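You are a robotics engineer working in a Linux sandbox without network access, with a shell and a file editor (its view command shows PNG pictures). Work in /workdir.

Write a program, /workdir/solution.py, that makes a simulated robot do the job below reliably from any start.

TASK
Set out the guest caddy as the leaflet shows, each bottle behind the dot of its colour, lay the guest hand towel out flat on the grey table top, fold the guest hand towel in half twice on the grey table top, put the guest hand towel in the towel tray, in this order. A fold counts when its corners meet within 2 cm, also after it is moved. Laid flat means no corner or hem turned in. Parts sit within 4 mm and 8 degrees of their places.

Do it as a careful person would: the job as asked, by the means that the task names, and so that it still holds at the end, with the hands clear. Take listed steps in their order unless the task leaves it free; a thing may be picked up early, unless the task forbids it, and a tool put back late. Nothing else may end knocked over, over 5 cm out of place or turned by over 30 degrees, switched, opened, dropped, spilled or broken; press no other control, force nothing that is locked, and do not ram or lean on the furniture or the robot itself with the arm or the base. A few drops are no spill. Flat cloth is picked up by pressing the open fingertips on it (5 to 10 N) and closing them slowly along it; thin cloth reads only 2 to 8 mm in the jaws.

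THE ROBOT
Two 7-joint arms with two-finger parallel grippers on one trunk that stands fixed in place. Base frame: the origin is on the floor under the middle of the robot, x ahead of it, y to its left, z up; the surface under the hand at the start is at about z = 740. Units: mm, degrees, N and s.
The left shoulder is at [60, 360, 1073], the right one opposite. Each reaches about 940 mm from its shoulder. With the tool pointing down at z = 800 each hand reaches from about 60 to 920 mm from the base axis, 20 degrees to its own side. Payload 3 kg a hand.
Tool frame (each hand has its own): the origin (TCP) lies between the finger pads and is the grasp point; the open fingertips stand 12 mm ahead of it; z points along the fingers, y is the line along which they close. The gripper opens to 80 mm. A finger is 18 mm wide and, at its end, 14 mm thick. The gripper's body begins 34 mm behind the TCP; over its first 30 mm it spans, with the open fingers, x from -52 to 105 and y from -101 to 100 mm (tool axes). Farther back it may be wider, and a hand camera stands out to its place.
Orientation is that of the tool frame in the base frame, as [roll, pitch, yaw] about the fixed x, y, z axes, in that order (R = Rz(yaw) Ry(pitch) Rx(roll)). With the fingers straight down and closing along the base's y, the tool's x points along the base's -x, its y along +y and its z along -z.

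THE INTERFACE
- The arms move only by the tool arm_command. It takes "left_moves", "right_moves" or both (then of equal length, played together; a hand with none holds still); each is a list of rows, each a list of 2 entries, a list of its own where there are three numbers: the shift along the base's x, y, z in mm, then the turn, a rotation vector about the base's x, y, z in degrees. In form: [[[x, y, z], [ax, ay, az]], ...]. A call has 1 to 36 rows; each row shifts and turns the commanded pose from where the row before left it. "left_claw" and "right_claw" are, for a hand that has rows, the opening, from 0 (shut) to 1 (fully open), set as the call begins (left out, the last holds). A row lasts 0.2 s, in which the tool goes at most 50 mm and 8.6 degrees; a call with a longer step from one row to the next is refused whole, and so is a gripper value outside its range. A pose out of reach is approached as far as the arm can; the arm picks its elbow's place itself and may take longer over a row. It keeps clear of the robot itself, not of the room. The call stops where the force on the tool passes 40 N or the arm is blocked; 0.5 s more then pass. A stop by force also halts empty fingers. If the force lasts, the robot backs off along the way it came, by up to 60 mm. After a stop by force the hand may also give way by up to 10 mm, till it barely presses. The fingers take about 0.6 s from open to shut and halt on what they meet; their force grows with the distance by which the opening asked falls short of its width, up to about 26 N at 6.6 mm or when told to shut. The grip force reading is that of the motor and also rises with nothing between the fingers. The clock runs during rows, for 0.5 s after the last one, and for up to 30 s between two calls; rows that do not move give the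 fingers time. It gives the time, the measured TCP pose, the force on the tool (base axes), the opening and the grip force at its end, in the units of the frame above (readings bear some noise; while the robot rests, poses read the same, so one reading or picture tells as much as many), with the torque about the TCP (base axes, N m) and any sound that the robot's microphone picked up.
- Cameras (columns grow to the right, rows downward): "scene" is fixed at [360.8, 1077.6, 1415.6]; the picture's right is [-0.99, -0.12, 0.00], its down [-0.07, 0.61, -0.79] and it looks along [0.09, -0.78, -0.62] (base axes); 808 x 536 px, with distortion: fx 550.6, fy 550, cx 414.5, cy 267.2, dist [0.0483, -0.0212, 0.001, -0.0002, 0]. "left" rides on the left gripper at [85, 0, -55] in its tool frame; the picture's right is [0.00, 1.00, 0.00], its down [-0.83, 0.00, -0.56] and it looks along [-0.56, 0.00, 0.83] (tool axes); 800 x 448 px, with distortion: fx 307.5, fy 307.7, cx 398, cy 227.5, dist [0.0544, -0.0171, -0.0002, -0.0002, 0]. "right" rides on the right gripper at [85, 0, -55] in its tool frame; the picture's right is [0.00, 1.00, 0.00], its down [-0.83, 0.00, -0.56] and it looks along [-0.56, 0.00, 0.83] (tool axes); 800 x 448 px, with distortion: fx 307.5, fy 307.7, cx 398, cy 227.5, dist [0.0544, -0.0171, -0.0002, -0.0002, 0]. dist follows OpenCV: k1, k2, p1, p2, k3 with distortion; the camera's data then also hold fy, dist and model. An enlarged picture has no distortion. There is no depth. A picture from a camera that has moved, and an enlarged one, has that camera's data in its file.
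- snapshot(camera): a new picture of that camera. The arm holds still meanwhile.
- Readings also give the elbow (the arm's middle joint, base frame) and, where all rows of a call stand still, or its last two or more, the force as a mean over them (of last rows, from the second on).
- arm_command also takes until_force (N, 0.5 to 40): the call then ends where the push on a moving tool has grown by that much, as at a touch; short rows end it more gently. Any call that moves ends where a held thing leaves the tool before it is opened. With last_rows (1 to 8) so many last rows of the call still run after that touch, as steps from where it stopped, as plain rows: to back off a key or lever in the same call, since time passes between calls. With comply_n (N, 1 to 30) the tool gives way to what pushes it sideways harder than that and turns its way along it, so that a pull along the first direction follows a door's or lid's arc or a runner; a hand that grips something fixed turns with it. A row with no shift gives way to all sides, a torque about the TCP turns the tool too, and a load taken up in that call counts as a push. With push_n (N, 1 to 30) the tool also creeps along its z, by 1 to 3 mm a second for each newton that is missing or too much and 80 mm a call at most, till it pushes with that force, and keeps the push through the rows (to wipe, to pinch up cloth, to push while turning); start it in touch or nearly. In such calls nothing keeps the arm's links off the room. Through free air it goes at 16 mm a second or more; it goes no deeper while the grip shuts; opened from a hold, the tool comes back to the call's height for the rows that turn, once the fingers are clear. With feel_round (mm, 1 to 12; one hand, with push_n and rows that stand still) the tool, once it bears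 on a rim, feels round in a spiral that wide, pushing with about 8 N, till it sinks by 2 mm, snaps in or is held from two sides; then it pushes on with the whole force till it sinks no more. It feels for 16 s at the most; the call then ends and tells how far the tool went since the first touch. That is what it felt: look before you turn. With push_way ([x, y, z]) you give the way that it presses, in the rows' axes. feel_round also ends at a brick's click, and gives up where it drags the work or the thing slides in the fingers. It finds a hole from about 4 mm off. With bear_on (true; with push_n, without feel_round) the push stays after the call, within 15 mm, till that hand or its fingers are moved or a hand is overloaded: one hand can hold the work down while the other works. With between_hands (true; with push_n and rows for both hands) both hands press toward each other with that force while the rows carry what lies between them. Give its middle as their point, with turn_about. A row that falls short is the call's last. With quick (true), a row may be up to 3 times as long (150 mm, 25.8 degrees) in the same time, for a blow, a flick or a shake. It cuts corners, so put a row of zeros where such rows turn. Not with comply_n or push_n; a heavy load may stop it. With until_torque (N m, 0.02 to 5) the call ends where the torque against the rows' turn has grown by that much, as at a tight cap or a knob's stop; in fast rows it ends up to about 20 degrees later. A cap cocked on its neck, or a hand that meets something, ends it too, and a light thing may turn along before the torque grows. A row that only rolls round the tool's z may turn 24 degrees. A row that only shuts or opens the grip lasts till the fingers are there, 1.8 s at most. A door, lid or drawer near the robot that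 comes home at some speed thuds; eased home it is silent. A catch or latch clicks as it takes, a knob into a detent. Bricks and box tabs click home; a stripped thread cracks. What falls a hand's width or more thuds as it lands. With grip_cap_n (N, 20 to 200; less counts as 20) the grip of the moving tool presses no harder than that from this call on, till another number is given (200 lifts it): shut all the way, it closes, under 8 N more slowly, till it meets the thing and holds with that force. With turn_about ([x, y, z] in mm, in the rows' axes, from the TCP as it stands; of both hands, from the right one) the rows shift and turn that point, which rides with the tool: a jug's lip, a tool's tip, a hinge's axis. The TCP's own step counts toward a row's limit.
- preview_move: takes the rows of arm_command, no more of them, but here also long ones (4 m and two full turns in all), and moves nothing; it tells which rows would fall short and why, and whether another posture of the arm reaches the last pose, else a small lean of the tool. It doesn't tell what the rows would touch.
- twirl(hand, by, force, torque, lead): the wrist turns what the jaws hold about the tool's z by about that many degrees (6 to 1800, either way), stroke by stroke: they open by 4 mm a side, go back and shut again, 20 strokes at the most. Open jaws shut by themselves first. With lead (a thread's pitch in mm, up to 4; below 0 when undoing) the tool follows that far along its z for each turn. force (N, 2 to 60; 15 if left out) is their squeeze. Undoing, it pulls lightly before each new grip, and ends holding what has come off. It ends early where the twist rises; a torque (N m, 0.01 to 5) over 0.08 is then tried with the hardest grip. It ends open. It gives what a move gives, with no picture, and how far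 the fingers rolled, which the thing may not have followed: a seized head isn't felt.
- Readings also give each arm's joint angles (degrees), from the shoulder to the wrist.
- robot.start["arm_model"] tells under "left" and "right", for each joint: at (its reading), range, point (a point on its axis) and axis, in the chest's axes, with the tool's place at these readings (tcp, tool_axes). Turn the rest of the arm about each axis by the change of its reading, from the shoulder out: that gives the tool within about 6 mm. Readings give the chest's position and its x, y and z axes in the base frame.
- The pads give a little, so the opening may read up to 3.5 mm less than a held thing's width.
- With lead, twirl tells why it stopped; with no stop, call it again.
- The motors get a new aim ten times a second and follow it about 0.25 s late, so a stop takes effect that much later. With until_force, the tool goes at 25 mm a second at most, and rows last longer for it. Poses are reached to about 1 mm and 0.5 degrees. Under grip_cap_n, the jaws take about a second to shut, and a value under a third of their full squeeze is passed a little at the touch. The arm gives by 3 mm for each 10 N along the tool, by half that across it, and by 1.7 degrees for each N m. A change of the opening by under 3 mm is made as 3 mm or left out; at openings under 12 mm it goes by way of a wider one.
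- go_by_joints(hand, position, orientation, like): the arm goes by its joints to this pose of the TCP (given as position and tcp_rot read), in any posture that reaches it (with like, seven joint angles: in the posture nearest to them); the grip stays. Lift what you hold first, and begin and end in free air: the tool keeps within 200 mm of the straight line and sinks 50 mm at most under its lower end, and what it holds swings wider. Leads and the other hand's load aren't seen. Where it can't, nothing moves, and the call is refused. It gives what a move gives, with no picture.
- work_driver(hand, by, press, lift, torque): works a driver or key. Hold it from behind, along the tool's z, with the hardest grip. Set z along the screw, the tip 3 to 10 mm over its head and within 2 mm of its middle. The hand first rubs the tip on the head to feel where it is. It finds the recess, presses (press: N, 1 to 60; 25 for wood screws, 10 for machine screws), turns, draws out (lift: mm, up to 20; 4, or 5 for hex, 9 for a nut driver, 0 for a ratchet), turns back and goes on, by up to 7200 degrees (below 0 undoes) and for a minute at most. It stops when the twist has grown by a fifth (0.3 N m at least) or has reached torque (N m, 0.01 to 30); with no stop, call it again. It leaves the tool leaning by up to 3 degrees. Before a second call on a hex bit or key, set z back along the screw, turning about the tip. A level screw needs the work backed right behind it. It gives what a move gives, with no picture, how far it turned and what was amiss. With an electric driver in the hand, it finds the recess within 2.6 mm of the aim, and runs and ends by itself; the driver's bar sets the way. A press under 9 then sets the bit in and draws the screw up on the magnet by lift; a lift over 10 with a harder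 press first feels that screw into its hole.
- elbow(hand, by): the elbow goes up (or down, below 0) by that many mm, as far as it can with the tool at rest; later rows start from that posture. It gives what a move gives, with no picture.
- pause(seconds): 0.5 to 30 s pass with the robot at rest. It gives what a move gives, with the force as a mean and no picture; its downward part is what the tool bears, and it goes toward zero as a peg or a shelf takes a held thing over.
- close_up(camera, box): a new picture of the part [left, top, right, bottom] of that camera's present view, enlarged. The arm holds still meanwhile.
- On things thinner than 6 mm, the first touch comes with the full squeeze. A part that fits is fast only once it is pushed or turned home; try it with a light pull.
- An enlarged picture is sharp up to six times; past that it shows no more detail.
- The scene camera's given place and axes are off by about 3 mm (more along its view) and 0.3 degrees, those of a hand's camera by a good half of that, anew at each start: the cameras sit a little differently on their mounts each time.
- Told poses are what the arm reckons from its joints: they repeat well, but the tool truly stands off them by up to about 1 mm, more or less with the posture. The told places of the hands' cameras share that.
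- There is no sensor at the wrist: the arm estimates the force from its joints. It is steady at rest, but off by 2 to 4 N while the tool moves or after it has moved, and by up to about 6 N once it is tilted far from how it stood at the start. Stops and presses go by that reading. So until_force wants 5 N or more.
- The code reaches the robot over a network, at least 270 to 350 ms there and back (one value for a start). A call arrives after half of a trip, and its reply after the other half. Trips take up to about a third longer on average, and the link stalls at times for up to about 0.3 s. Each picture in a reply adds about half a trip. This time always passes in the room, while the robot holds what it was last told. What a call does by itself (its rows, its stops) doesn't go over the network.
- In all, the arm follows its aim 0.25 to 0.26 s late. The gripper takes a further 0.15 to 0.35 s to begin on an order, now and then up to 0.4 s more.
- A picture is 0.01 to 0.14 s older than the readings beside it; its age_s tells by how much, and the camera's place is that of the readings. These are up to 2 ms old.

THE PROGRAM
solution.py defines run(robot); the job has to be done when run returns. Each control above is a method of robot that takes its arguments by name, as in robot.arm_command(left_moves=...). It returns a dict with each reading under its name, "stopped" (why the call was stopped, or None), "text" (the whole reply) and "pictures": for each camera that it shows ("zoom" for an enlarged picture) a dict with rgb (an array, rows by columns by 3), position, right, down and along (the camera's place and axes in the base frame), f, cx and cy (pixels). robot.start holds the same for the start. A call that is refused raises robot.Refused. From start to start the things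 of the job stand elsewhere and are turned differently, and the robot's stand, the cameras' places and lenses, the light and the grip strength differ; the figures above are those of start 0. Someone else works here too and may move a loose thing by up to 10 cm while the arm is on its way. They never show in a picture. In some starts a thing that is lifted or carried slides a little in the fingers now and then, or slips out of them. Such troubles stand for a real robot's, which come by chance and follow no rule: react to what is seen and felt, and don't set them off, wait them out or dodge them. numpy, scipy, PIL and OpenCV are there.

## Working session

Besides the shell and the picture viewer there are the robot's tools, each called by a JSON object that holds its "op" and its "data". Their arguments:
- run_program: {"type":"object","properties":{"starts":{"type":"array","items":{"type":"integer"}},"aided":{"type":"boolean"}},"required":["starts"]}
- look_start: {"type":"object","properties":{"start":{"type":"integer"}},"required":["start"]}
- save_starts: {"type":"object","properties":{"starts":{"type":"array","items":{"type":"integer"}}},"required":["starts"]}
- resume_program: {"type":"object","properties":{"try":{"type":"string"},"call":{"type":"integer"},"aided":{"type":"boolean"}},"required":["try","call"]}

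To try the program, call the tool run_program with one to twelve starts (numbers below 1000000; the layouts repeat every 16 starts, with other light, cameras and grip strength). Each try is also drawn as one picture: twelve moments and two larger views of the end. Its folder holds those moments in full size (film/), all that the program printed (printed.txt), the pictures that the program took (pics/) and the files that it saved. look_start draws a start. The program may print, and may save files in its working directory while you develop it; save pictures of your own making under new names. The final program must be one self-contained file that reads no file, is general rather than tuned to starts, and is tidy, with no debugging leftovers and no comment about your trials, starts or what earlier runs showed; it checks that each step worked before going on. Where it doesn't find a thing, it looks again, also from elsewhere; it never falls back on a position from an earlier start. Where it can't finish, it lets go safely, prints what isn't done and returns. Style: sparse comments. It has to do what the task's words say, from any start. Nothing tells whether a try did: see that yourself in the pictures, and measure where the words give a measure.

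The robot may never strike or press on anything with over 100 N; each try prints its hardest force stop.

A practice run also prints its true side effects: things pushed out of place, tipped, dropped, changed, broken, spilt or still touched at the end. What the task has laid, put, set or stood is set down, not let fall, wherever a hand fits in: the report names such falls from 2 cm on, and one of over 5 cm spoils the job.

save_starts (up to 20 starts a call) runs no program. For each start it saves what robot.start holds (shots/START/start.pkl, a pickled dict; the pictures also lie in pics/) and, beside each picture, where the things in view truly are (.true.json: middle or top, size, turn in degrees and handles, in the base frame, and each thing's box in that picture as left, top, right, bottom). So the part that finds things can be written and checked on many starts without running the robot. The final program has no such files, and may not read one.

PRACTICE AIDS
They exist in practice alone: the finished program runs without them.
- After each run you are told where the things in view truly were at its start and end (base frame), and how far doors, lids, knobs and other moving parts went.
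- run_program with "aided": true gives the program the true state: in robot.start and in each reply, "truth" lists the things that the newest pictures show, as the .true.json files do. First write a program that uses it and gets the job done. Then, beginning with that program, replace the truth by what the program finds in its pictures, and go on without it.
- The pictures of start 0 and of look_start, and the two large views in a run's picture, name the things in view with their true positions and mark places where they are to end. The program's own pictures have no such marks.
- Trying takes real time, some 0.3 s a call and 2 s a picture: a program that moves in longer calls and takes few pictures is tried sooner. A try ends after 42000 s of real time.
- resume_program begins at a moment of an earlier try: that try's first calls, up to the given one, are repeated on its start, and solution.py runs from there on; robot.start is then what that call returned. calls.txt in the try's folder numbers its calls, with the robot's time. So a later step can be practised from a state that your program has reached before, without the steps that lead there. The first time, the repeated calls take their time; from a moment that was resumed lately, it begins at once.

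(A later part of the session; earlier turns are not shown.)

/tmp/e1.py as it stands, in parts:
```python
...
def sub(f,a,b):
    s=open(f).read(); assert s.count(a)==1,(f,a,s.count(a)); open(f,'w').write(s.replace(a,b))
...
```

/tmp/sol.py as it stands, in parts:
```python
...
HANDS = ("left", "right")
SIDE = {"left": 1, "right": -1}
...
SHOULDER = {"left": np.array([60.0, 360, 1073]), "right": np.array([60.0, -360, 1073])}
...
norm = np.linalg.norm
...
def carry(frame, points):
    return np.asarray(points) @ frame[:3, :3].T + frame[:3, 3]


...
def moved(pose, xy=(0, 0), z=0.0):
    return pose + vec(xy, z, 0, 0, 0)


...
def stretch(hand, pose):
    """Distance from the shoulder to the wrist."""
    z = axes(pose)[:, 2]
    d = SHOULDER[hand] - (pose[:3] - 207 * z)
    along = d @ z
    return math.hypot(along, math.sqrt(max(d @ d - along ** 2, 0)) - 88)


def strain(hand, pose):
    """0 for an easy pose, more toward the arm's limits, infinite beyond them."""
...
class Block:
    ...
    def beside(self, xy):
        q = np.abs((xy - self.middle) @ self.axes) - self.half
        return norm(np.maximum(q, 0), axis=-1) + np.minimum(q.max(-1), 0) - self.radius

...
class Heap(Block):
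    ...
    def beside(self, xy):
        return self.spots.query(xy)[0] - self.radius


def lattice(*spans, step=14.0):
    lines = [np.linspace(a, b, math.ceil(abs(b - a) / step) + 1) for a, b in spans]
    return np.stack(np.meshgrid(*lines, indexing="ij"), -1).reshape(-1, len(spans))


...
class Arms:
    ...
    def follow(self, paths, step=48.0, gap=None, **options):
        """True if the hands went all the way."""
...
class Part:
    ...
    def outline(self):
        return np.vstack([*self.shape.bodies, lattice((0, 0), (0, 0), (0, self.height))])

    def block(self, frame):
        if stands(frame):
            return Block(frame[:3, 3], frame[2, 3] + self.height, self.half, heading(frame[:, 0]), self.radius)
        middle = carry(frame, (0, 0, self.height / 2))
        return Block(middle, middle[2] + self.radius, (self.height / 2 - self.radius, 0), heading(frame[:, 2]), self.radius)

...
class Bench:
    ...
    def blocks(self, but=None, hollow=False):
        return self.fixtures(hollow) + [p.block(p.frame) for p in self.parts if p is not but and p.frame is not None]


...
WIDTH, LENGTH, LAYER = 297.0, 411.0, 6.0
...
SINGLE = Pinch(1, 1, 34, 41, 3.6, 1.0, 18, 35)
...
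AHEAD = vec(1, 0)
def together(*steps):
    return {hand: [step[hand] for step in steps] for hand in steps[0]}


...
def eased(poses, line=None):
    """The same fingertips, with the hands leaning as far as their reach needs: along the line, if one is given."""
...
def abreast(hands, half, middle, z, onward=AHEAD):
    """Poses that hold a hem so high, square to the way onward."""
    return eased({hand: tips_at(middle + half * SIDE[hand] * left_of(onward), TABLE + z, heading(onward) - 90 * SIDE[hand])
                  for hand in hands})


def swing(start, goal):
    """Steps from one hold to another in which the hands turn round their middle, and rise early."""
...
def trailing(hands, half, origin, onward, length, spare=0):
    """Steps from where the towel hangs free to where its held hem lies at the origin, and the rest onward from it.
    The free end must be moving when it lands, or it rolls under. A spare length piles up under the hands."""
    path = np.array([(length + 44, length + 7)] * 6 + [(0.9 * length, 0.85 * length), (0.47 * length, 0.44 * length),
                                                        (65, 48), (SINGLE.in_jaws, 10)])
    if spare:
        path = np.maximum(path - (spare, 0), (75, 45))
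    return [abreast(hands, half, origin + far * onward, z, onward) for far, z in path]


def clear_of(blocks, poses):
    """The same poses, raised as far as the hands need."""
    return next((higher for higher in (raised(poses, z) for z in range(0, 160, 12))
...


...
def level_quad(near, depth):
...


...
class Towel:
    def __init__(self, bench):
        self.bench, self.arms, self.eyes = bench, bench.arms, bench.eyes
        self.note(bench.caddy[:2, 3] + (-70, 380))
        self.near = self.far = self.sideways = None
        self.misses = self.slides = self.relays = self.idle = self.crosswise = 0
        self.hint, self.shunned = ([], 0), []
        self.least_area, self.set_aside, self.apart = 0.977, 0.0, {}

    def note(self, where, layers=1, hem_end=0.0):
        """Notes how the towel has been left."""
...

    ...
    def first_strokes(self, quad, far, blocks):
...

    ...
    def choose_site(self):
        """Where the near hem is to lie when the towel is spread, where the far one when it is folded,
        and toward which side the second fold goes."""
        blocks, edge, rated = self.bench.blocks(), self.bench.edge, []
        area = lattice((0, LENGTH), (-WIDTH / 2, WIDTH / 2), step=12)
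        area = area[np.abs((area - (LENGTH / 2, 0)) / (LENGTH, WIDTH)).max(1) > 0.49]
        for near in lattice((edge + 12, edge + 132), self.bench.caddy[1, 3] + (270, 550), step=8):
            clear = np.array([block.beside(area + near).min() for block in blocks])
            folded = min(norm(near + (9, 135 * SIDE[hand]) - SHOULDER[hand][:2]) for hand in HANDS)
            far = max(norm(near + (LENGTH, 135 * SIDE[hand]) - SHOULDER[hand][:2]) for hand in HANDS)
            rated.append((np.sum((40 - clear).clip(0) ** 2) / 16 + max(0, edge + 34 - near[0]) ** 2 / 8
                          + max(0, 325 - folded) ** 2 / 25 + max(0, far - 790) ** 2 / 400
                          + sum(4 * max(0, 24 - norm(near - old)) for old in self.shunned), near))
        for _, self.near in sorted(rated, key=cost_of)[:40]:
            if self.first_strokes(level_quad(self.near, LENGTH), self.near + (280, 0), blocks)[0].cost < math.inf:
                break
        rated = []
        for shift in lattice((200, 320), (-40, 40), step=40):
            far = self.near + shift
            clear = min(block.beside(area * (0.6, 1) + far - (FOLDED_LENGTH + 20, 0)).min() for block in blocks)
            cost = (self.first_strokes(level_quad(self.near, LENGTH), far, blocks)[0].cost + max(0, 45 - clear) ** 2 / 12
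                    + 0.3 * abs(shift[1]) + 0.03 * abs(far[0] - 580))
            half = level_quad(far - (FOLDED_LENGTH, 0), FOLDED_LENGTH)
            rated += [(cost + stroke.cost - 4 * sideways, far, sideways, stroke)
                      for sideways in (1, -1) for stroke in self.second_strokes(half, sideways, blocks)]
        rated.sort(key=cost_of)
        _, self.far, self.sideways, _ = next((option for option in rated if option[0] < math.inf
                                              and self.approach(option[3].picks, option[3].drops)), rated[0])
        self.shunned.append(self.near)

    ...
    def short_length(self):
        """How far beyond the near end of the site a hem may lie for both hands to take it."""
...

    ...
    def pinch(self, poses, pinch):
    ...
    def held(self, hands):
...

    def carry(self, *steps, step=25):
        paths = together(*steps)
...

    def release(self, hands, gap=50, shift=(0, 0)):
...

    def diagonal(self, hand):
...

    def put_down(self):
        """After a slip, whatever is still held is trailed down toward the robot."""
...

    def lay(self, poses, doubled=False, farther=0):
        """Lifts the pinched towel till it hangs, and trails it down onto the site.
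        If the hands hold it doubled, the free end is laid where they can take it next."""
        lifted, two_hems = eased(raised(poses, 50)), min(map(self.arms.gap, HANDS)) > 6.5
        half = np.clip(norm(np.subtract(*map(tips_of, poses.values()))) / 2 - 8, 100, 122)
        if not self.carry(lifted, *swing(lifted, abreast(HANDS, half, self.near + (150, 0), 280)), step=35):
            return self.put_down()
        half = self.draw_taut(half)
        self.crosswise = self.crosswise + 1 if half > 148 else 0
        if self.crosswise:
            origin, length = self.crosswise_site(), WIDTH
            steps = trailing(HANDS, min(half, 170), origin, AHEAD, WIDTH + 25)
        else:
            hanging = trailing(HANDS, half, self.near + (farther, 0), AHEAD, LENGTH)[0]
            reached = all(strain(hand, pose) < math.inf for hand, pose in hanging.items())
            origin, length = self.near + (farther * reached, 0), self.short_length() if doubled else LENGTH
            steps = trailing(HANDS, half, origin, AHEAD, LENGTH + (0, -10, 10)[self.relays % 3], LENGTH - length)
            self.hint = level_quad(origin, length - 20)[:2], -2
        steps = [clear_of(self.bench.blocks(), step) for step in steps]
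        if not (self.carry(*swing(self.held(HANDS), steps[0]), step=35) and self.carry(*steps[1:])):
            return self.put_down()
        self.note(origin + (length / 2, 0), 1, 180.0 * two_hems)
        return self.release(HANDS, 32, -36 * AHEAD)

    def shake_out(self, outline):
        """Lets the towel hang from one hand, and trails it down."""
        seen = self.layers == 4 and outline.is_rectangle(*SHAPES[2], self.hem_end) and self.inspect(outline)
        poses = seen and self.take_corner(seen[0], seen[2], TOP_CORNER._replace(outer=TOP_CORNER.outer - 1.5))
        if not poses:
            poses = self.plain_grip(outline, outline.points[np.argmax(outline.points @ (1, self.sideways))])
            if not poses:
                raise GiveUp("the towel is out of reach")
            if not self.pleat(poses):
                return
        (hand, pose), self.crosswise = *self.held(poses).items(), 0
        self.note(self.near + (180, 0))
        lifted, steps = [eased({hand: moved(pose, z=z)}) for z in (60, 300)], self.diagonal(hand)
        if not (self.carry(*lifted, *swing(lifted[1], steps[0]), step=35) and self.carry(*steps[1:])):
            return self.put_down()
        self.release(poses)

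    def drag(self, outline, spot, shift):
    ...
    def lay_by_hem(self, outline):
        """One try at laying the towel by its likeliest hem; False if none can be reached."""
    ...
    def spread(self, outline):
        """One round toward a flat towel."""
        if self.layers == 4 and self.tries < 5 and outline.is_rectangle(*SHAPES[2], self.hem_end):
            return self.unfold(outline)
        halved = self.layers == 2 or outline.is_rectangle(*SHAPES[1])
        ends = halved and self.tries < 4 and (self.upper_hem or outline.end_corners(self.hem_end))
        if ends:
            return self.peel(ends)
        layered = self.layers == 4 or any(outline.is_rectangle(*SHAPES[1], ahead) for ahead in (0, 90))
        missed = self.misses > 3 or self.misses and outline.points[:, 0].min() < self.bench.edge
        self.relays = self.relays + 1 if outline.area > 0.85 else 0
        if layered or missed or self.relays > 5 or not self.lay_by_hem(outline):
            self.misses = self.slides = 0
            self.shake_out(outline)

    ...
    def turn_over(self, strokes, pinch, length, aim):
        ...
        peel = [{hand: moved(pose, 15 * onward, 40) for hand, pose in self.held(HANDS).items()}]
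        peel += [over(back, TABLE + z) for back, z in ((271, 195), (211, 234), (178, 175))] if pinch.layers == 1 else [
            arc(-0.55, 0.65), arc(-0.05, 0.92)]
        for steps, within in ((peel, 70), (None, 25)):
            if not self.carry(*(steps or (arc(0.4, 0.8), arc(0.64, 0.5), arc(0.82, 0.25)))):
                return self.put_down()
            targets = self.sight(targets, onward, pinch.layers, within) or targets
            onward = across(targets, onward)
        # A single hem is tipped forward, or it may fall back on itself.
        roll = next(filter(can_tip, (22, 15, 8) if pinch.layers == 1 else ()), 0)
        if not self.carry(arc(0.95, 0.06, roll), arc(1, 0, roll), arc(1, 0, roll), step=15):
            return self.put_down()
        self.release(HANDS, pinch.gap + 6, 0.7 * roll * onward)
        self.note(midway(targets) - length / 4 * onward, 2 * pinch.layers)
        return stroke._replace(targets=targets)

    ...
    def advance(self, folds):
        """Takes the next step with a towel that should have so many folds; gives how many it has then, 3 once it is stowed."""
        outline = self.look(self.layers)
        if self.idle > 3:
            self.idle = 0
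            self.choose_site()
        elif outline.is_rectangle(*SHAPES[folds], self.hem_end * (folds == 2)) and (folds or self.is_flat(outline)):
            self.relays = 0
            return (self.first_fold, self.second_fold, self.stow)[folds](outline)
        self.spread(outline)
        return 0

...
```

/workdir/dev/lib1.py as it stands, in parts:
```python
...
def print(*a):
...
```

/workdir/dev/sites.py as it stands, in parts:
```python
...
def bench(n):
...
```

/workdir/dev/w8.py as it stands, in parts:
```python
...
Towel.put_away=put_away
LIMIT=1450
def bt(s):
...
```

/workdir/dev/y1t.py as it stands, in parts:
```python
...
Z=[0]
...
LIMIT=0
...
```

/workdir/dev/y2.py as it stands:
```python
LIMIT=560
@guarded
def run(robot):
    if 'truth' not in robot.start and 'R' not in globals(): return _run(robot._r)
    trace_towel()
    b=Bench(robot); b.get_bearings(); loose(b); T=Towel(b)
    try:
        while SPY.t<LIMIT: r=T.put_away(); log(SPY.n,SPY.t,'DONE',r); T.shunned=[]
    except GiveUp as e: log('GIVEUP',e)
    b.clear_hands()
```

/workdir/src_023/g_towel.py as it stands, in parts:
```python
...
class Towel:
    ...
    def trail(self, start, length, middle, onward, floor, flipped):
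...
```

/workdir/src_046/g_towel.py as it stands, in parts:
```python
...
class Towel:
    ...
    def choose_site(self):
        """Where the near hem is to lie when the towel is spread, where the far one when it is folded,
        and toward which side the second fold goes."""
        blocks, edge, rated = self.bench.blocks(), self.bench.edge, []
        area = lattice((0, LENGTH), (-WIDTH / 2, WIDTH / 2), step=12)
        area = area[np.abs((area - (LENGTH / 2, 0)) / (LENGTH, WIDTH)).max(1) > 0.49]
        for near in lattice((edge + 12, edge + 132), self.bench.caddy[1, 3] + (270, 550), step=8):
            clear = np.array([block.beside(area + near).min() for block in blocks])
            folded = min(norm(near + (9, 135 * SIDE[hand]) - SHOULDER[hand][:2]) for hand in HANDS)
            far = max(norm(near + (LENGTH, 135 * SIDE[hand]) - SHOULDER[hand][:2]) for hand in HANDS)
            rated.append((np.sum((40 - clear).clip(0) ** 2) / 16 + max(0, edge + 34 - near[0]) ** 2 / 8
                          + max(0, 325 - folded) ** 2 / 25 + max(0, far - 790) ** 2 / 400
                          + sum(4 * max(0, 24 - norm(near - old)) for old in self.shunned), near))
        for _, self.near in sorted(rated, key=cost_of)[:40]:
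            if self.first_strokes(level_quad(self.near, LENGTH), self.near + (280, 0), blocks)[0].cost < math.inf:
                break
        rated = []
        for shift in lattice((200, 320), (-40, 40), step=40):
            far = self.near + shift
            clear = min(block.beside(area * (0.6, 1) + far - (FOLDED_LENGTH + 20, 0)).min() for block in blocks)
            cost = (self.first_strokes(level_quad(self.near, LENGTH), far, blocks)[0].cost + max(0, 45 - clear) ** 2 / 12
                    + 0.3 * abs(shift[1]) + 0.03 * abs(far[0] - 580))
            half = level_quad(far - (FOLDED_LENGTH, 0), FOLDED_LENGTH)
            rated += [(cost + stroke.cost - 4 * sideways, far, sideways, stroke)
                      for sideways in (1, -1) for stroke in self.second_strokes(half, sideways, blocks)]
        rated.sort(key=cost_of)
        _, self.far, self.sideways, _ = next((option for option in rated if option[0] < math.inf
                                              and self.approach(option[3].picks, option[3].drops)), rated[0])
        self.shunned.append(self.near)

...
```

```bash
cd /workdir; cat dev/sites.py | head -30; cat > /tmp/e47.py <<'E'
exec(open('/tmp/e1.py').read().split("g='/workdir")[0])
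g='/workdir/src/g_towel.py'
sub(g,'''    path = np.array([(length + 44, length + 7)] * 6 + [(0.9 * length, 0.85 * length), (0.47 * length, 0.44 * length),
                                                        (65, 48), (SINGLE.in_jaws, 10)])
    if spare:
        path = np.maximum(path - (spare, 0), (75, 45))
    return [abreast(hands, half, origin + far * onward, z, onward) for far, z in path]
''','''    path = np.array([(length + 44, length + 7), (0.9 * length, 0.85 * length), (0.47 * length, 0.44 * length),
                     (65, 48), (SINGLE.in_jaws, 10)])
    if spare:
        path = np.maximum(path - (spare, 0), (75, 45))
    steps = []
    for far, z in path:
        for less in range(0, 120, 8):
            poses = abreast(hands, half, origin + (far - less) * onward, z, onward)
            if all(stretch(hand, pose) < 704 for hand, pose in poses.items()):
                break
        steps.append(poses)
    return steps[:1] * 5 + steps
''')
sub(g,"lattice((edge + 12, edge + 132),","lattice((edge - 12, edge + 132),")
sub(g,'''            hanging = trailing(HANDS, half, self.near + (farther, 0), AHEAD, LENGTH)[0]
            reached = all(strain(hand, pose) < math.inf for hand, pose in hanging.items())
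            origin, length = self.near + (farther * reached, 0), self.short_length() if doubled else LENGTH
''','''            origin, length = self.near + (farther, 0), self.short_length() if doubled else LENGTH
''')
sub(g,'''        steps = [clear_of(self.bench.blocks(), step) for step in steps]
        if not (self.carry(*swing(self.held(HANDS), steps[0]), step=35) and self.carry(*steps[1:])):
            return self.put_down()
        self.note(origin + (length / 2, 0), 1, 180.0 * two_hems)
        return self.release(HANDS, 32, -36 * AHEAD)
''','''        if self.trail(steps, length < LENGTH):
            self.note(origin + (length / 2, 0), 1, 180.0 * two_hems)
            self.release(HANDS, 32, -36 * AHEAD)
''')
sub(g,'''    def lay(self, poses, doubled=False, farther=0):
''','''    def trail(self, steps, bunched):
        """Takes the held towel through the steps. A bunch under the hands is felt down onto the table."""
        steps = [clear_of(self.bench.blocks(), step) for step in steps]
        if not (self.carry(*swing(self.held(steps[0]), steps[0]), step=35) and self.carry(*steps[1:len(steps) - bunched])):
            return self.put_down()
        if bunched:
            self.arms.follow(together(steps[-1]), 5, until_force=12)
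        return True

    def lay(self, poses, doubled=False, farther=0):
''')
sub(g,'''        lifted, steps = [eased({hand: moved(pose, z=z)}) for z in (60, 300)], self.diagonal(hand)
        if not (self.carry(*lifted, *swing(lifted[1], steps[0]), step=35) and self.carry(*steps[1:])):
            return self.put_down()
        self.release(poses)
''','''        if not self.carry(*[eased({hand: moved(pose, z=z)}) for z in (60, 300)], step=35):
            self.put_down()
        elif self.trail(self.diagonal(hand), True):
            self.release(poses)
''')
sub(g,"self.misses = self.slides = self.relays = self.idle = self.crosswise = 0","self.misses = self.slides = self.relays = self.muddles = self.idle = self.crosswise = 0")
sub(g,'''        if layered or missed or self.relays > 5 or not self.lay_by_hem(outline):
            self.misses = self.slides = 0
''','''        self.muddles = self.muddles + 1 if outline.area < 0.45 else 0
        if layered or missed or self.relays > 5 or self.muddles > 4 or not self.lay_by_hem(outline):
            self.misses = self.slides = self.muddles = 0
''')
sub(g,'''        # A single hem is tipped forward, or it may fall back on itself.
        roll = next(filter(can_tip, (22, 15, 8) if pinch.layers == 1 else ()), 0)
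''','''        # A single hem is tipped forward and let out of narrow jaws, or it may fall back on itself.
        tips, gap, shift = ((22, 15, 8), 26, 18) if pinch.layers == 1 else ((), pinch.gap + 6, 0)
        roll = next(filter(can_tip, tips), 0)
''')
sub(g,"self.release(HANDS, pinch.gap + 6, 0.7 * roll * onward)","self.release(HANDS, gap, shift * onward)")
sub(g,'''            self.relays = 0
            return (self.first_fold''','''            self.relays = self.muddles = 0
            return (self.first_fold''')
E
cat src/*.py > /tmp/old.py; python /tmp/e47.py; cat src/*.py > /tmp/sol.py; diff /tmp/old.py /tmp/sol.py | grep -c '^[<>]'
```

```text
__name__='x'; exec(open('/workdir/dev/fake.py').read())
import time
def bench(n):
    R=Fake(n); b=Bench(R); T=R.T; b.caddy=upright(T['guest caddy']['centre']); t=T.get('caddy leaflet') or dict(centre=vec(T['guest caddy']['centre'][:2])+(230,40),yaw=-90)
    b.leaflet=upright(vec(t['centre'][:2])-96.5*way(t['yaw']+90),740,t['yaw']+90); b.edge=T['grey table top']['top'][0]-350; t=T['towel tray']; b.tray=upright(t['centre'],740,t['yaw']+90)
    t=T['toothbrush rest']; b.rest=[Block(t['centre'],758,(40,16),t['yaw'])]
    for p,y in zip(b.parts,(98,54,10)): p.seat=vec(36.5,y,8)
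    for p in b.parts: p.frame=b.caddy@rigid(np.eye(3),p.seat); p.home=True
    return R,b
if sys.argv[0].endswith('sites.py'):
  for n in range(16):
    R,b=bench(n); T=Towel(b); t0=time.time(); T.choose_site(); bl=b.blocks()
    rim=lattice((0,LENGTH),(-WIDTH/2,WIDTH/2),step=8); clear=min(x.beside(rim+T.near).min() for x in bl)
    s1=T.first_strokes(level_quad(T.near,411),T.far,bl)[0]; s2=T.second_strokes(level_quad(T.far-(207,0),207),T.sideways,bl)[0]
    print(n,'edge',b.edge,T.near,T.far,'clear',round(clear),'| f1',round(s1.cost,0),s1.pitches and list(s1.pitches.values()),'| f2',round(s2.cost,0),s2.pitches and list(s2.pitches.values()),'far',max(HANDS,key=lambda h:s2.starts[h][0]),'dir',np.sign(s2.targets['left']-s2.starts['left'])[1],round(time.time()-t0,1))
60
```

```bash
cd /workdir/dev; head -12 fake.py | cut -c1-200; (timeout 280 python sites.py > /tmp/sites_new.txt 2>&1 &) ; timeout 280 python faketowel.py w0.py,w8.py,y2.py,y1t.py 1 -v 2>&1 | tail -12 | cut -c1-200; cat /tmp/sites_new.txt; grep -h "choose_site" ../runs/04[357]_start*/log.txt | cut -d' ' -f6- | sort -u | cut -c1-80
```

```text
# kinematic stand-in: catches Python errors and shows the plans
import sys,copy; sys.path.insert(0,'/workdir/dev')
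from data import *
for f in sorted(glob.glob('/workdir/src/*.py')): exec(compile(open(f).read(),f,'exec'))
np.set_printoptions(suppress=True,precision=0,linewidth=200)
from layouts import things
NAMES={'green bottle':'guest shampoo bottle','yellow bottle':'guest conditioner bottle','pink bottle':'guest lotion bottle','beaker':'guest beaker','toothbrush':'guest toothbrush','soap dish':'guest s
def truthframe(t):
    if 'brush' in t['name'] and t['tilt']>45:
        e=vec(way(t['yaw']-90),0); return rigid(lying(t['yaw']-90),vec(t['centre'][:2],757)-84*e)
    return upright(t['centre'],t['foot_top_z'][0],t['yaw']+90)
class Fake:
312  gauge l 4 ([-2, -22], [1, 1]) truth low..top [[9, 4, 3]]
312 0.0 INSP tray [3, 23] [[-206, 0, 3], [-206, -152, 3], [0, -152, 3]] 256 [197, 146, 197, 147]
BAD ['take_corner', 'pinch', 'pinch'] left [777.9 385.  786.2 -10.2   0.2   1.1] 635 33
321 0.0 pinch -> True  L4/1 d44 gap[11] [([22.8, 23.9], 0)] pitch[0] at[[778, 385]] 
BAD ['square_up', 'square_up', 'carry'] left [773.7 361.9 782.6 -10.2   0.2   1.1] 631 35
326 0.0 look a0.23 [197, 146, 197, 147] [[790, 274, 743], [816, 423, 743], [613, 459, 743], [587, 310, 743]] 1 750
327  gauge l 4 ([-2, -14], [1, 1]) truth low..top [[10, 4, 3]]
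327 0.0 INSP tray [3, 15] [[-206, 0, 3], [-206, -152, 3], [0, -152, 3]] 256 [197, 146, 197, 147]
327 0.0 TRAY True 14.7 [[-206, 0, 3], [-206, -152, 3], [0, -152, 3]] 256
327 0.0 DONE True
GIVEUP enough
  t 1009
 [ 422.2 -228.7] [ 622.2 -228.7] -1 edge 386 
 [ 422.8 -226.4] [ 622.8 -226.4] -1 edge 387 cpu2
 [ 446.2 -228.7] [ 646.2 -228.7] -1 edge 386 cpu2
 [214.2  41.2] [414.2  41.2] 1 edge 186 cpu3
 [215.   40.8] [415.   40.8] 1 edge 187 cpu3
 [343.9 234.8] [623.9 234.8] 1 edge 236 
 [347.5   5.6] [547.5   5.6] 1 edge 336 cpu3
 [349.2   7.1] [549.2   7.1] 1 edge 337 cpu3
 [355.5  70.8] [555.5  70.8] 1 edge 336 cpu3
 [356.2  56.3] [556.2  56.3] 1 edge 336 cpu3
 [357.8 120.3] [557.8 120.3] 1 edge 338 cpu3
 [363.1 277.8] [643.1 237.8] 1 edge 287 
 [363.1 277.8] [643.1 237.8] 1 edge 287 cpu2
 [363.7  38.5] [563.7  38.5] 1 edge 336 cpu3
 [364.7 169. ] [564.7 129. ] 1 edge 289 cpu2
 [365.9  36.8] [565.9  36.8] 1 edge 338 cpu3
 [367.9 234.8] [647.9 234.8] 1 edge 236 cpu2
 [369.2 227.9] [569.2 187.9] 1 edge 237 cpu2
 [369.2 235. ] [569.2 195. ] 1 edge 237 
 [369.9 283.7] [569.9 243.7] 1 edge 286 cpu2
 [370.9 271.2] [570.9 231.2] 1 edge 287 
 [371.7 177.5] [611.7 177.5] 1 edge 288 cpu3
 [372.9 -44.9] [572.9 -44.9] -1 edge 337 cpu4
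 [373.4 -12.4] [573.4 -12.4] 1 edge 337 cpu3
 [388.4  84.2] [588.4  84.2] 1 edge 336 cpu3
 [402.9 217.5] [602.9 177.5] 1 edge 287 
 [402.9 217.5] [602.9 177.5] 1 edge 287 cpu2
 [403.9 218.5] [603.9 178.5] 1 edge 288 
 [405.2 -28.5] [605.2 -28.5] -1 edge 337 cpu3
 [411.5  21.2] [611.5  21.2] 1 edge 384 cpu3
 [412.4  21. ] [612.4  21. ] 1 edge 385 cpu3
 [413.8  20.6] [653.8 -19.4] 1 edge 386 cpu3
 [418.9 225.5] [618.9 185.5] 1 edge 287 cpu2
 [419.6 220.9] [619.6 180.9] 1 edge 288 cpu2
 [421.3  12.1] [621.3  52.1] 1 edge 385 cpu3
 [421.6  70.4] [621.6  70.4] 1 edge 386 cpu3
 [422.2  10.4] [622.2  10.4] 1 edge 386 cpu3
 [422.2  11.8] [622.2  11.8] 1 edge 386 cpu3
 [422.2  34.4] [622.2  34.4] 1 edge 386 cpu3
 [422.3  45.2] [622.3  45.2] 1 edge 386 cpu3
 [424.   70.8] [624.   70.8] 1 edge 388 cpu3
 [446.3  53.2] [646.3  53.2] 1 edge 386 cpu2
```

```bash
sleep 45; cat /tmp/sites_new.txt
```

```text
0 edge 288.0 [364. 286.] [564. 246.] clear 39 | f1 9.0 [0, 0] | f2 27.0 [6, 24] far left dir 1.0 2.0
1 edge 388.0 [424.  14.] [624.  14.] clear 45 | f1 0.0 [0, 0] | f2 19.0 [24, 6] far right dir 1.0 2.9
2 edge 338.0 [374. -10.] [574. -10.] clear 47 | f1 0.0 [0, 0] | f2 9.0 [24, 6] far right dir 1.0 3.3
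3 edge 288.0 [404. 218.] [604. 178.] clear 14 | f1 0.0 [0, 0] | f2 14.0 [6, 24] far left dir 1.0 2.2
4 edge 388.0 [424.  46.] [624.  46.] clear 43 | f1 0.0 [0, 0] | f2 16.0 [6, 24] far left dir 1.0 2.9
5 edge 388.0 [ 400. -226.] [ 600. -226.] clear 14 | f1 0.0 [0, 0] | f2 30.0 [24, 6] far right dir -1.0 2.2
6 edge 388.0 [416.  22.] [616. -18.] clear 23 | f1 0.0 [0, 0] | f2 10.0 [24, 6] far right dir 1.0 2.9
7 edge 338.0 [358.  58.] [558.  58.] clear 12 | f1 0.0 [0, 0] | f2 10.0 [6, 24] far left dir 1.0 3.2
8 edge 338.0 [342.  16.] [542.  16.] clear -5 | f1 0.0 [0, 0] | f2 9.0 [6, 24] far left dir 1.0 3.3
9 edge 338.0 [366.  38.] [566.  38.] clear 24 | f1 0.0 [0, 0] | f2 9.0 [6, 24] far left dir 1.0 3.2
10 edge 388.0 [424.  -2.] [624.  -2.] clear 34 | f1 0.0 [0, 0] | f2 14.0 [24, 6] far right dir 1.0 2.8
11 edge 338.0 [382. -44.] [582. -44.] clear 38 | f1 0.0 [0, 0] | f2 10.0 [24, 6] far right dir 1.0 3.1
12 edge 288.0 [364. 178.] [564. 138.] clear 10 | f1 9.0 [0, 0] | f2 12.0 [6, 24] far left dir 1.0 2.5
13 edge 188.0 [216.  34.] [456.  74.] clear 4 | f1 52.0 [-12, 12] | f2 15.0 [6, 24] far left dir 1.0 3.0
14 edge 238.0 [370. 236.] [570. 196.] clear 11 | f1 8.0 [0, 0] | f2 32.0 [0, 24] far left dir 1.0 2.2
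15 edge 338.0 [366.  40.] [566.  40.] clear 16 | f1 0.0 [0, 0] | f2 9.0 [6, 24] far left dir 1.0 3.2
```

```bash
cd /workdir/dev; cat > /tmp/s8.py <<'E'
import sys
exec(open('/workdir/dev/sites.py').read())
for n in (8,13,7,12):
  R,b=bench(n); blocks=b.blocks(); edge=b.edge
  area = lattice((0, LENGTH), (-WIDTH / 2, WIDTH / 2), step=12)
  area = area[np.abs((area - (LENGTH / 2, 0)) / (LENGTH, WIDTH)).max(1) > 0.49]
  T=Towel(b); T.choose_site()
  print(n,T.near,b.leaflet[:2,3])
  for dx in (-16,-8,0,8):
    near=T.near+(dx,0)
    clear = np.array([block.beside(area + near).min() for block in blocks])
    folded = min(norm(near + (9, 135 * SIDE[hand]) - SHOULDER[hand][:2]) for hand in HANDS)
    print(near,clear[clear<40],round(np.sum((40 - clear).clip(0) ** 2) / 16),round(max(0, edge + 34 - near[0]) ** 2 / 8),round(max(0, 325 - folded) ** 2 / 25),T.first_strokes(level_quad(near, LENGTH), near + (280, 0), blocks)[0].cost)
E
python /tmp/s8.py
```

```text
8 [342.  16.] [ 755. -214.]
[326.  16.] [11. 34.] 56 264 0 0.0
[334.  16.] [ 3. 26.] 99 180 0 0.0
[342.  16.] [-5. 18.] 158 112 0 0.0
[350.  16.] [-13.  10.  34.] 233 60 0 0.0
13 [216.  34.] [ 649. -138.]
[200.  34.] [20. 20. 32. 20. 33. 37.] 80 60 274 85.2853970307833
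[208.  34.] [20. 20. 32. 12. 36. 33. 37.] 105 24 242 65.5513632280203
[216.  34.] [20. 20. 32.  4. 28. 33. 37.] 145 4 211 51.519768576672654
[224.  34.] [20. 20. 32. -4. 20. 33. 37.] 201 0 181 47.57560166898623
7 [358.  58.] [ 782. -207.]
[342.  58.] [28.] 8 112 0 0.0
[350.  58.] [20.] 24 60 0 0.0
[358.  58.] [12. 36.] 48 24 0 0.0
[366.  58.] [ 4. 28.] 87 4 0 0.0
12 [364. 178.] [ 699. -230.]
[348. 178.] [10.] 57 0 24 16.166467633476486
[356. 178.] [39. 39. 39. 39. 39. 10.] 55 0 11 12.705929438330841
[364. 178.] [38. 38. 38. 38. 38. 10.] 58 0 3 9.214510788504043
[372. 178.] [37. 37. 37. 37. 37. 37. 10.] 60 0 0 5.694631109549306
```

```bash
cd /workdir; cat > /tmp/e48.py <<'E'
exec(open('/tmp/e1.py').read().split("g='/workdir")[0])
g='/workdir/src/g_towel.py'
sub(g,'''            rated.append((np.sum((40 - clear).clip(0) ** 2) / 16 + max(0, edge + 34 - near[0]) ** 2 / 8
                          + max(0, 325 - folded) ** 2 / 25 + max(0, far - 790) ** 2 / 400
''','''            rated.append((np.sum((40 - clear).clip(0) ** 2 / 16 + 2 * (10 - clear).clip(0) ** 2)
                          + max(0, edge + 34 - near[0]) ** 2 / 8 + max(0, 325 - folded) ** 2 / 25 + max(0, far - 790) ** 2 / 400
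''')
E
python /tmp/e48.py; cd dev; timeout 200 python sites.py | cut -c1-110 | sed -n '4p;6p;8,9p;13,15p'; cd ..; sed -i 's/^LIMIT=1450/LIMIT=1700/' dev/w8.py; dev/mk.sh w0 w8; cp -r src src_047
```

```text
3 edge 288.0 [404. 218.] [604. 178.] clear 14 | f1 0.0 [0, 0] | f2 14.0 [6, 24] far left dir 1.0 2.3
5 edge 388.0 [ 400. -226.] [ 600. -226.] clear 14 | f1 0.0 [0, 0] | f2 30.0 [24, 6] far right dir -1.0 2.3
7 edge 338.0 [358.  58.] [558.  58.] clear 12 | f1 0.0 [0, 0] | f2 10.0 [6, 24] far left dir 1.0 3.3
8 edge 338.0 [326.  16.] [566.  16.] clear 10 | f1 0.0 [0, 0] | f2 9.0 [6, 24] far left dir 1.0 3.4
12 edge 288.0 [364. 178.] [564. 138.] clear 10 | f1 9.0 [0, 0] | f2 12.0 [6, 24] far left dir 1.0 2.5
13 edge 188.0 [208.  34.] [448.  74.] clear 12 | f1 66.0 [-18, 12] | f2 17.0 [6, 24] far left dir 1.0 2.9
14 edge 238.0 [370. 236.] [570. 196.] clear 11 | f1 8.0 [0, 0] | f2 32.0 [0, 24] far left dir 1.0 2.2
2603 solution.py
```

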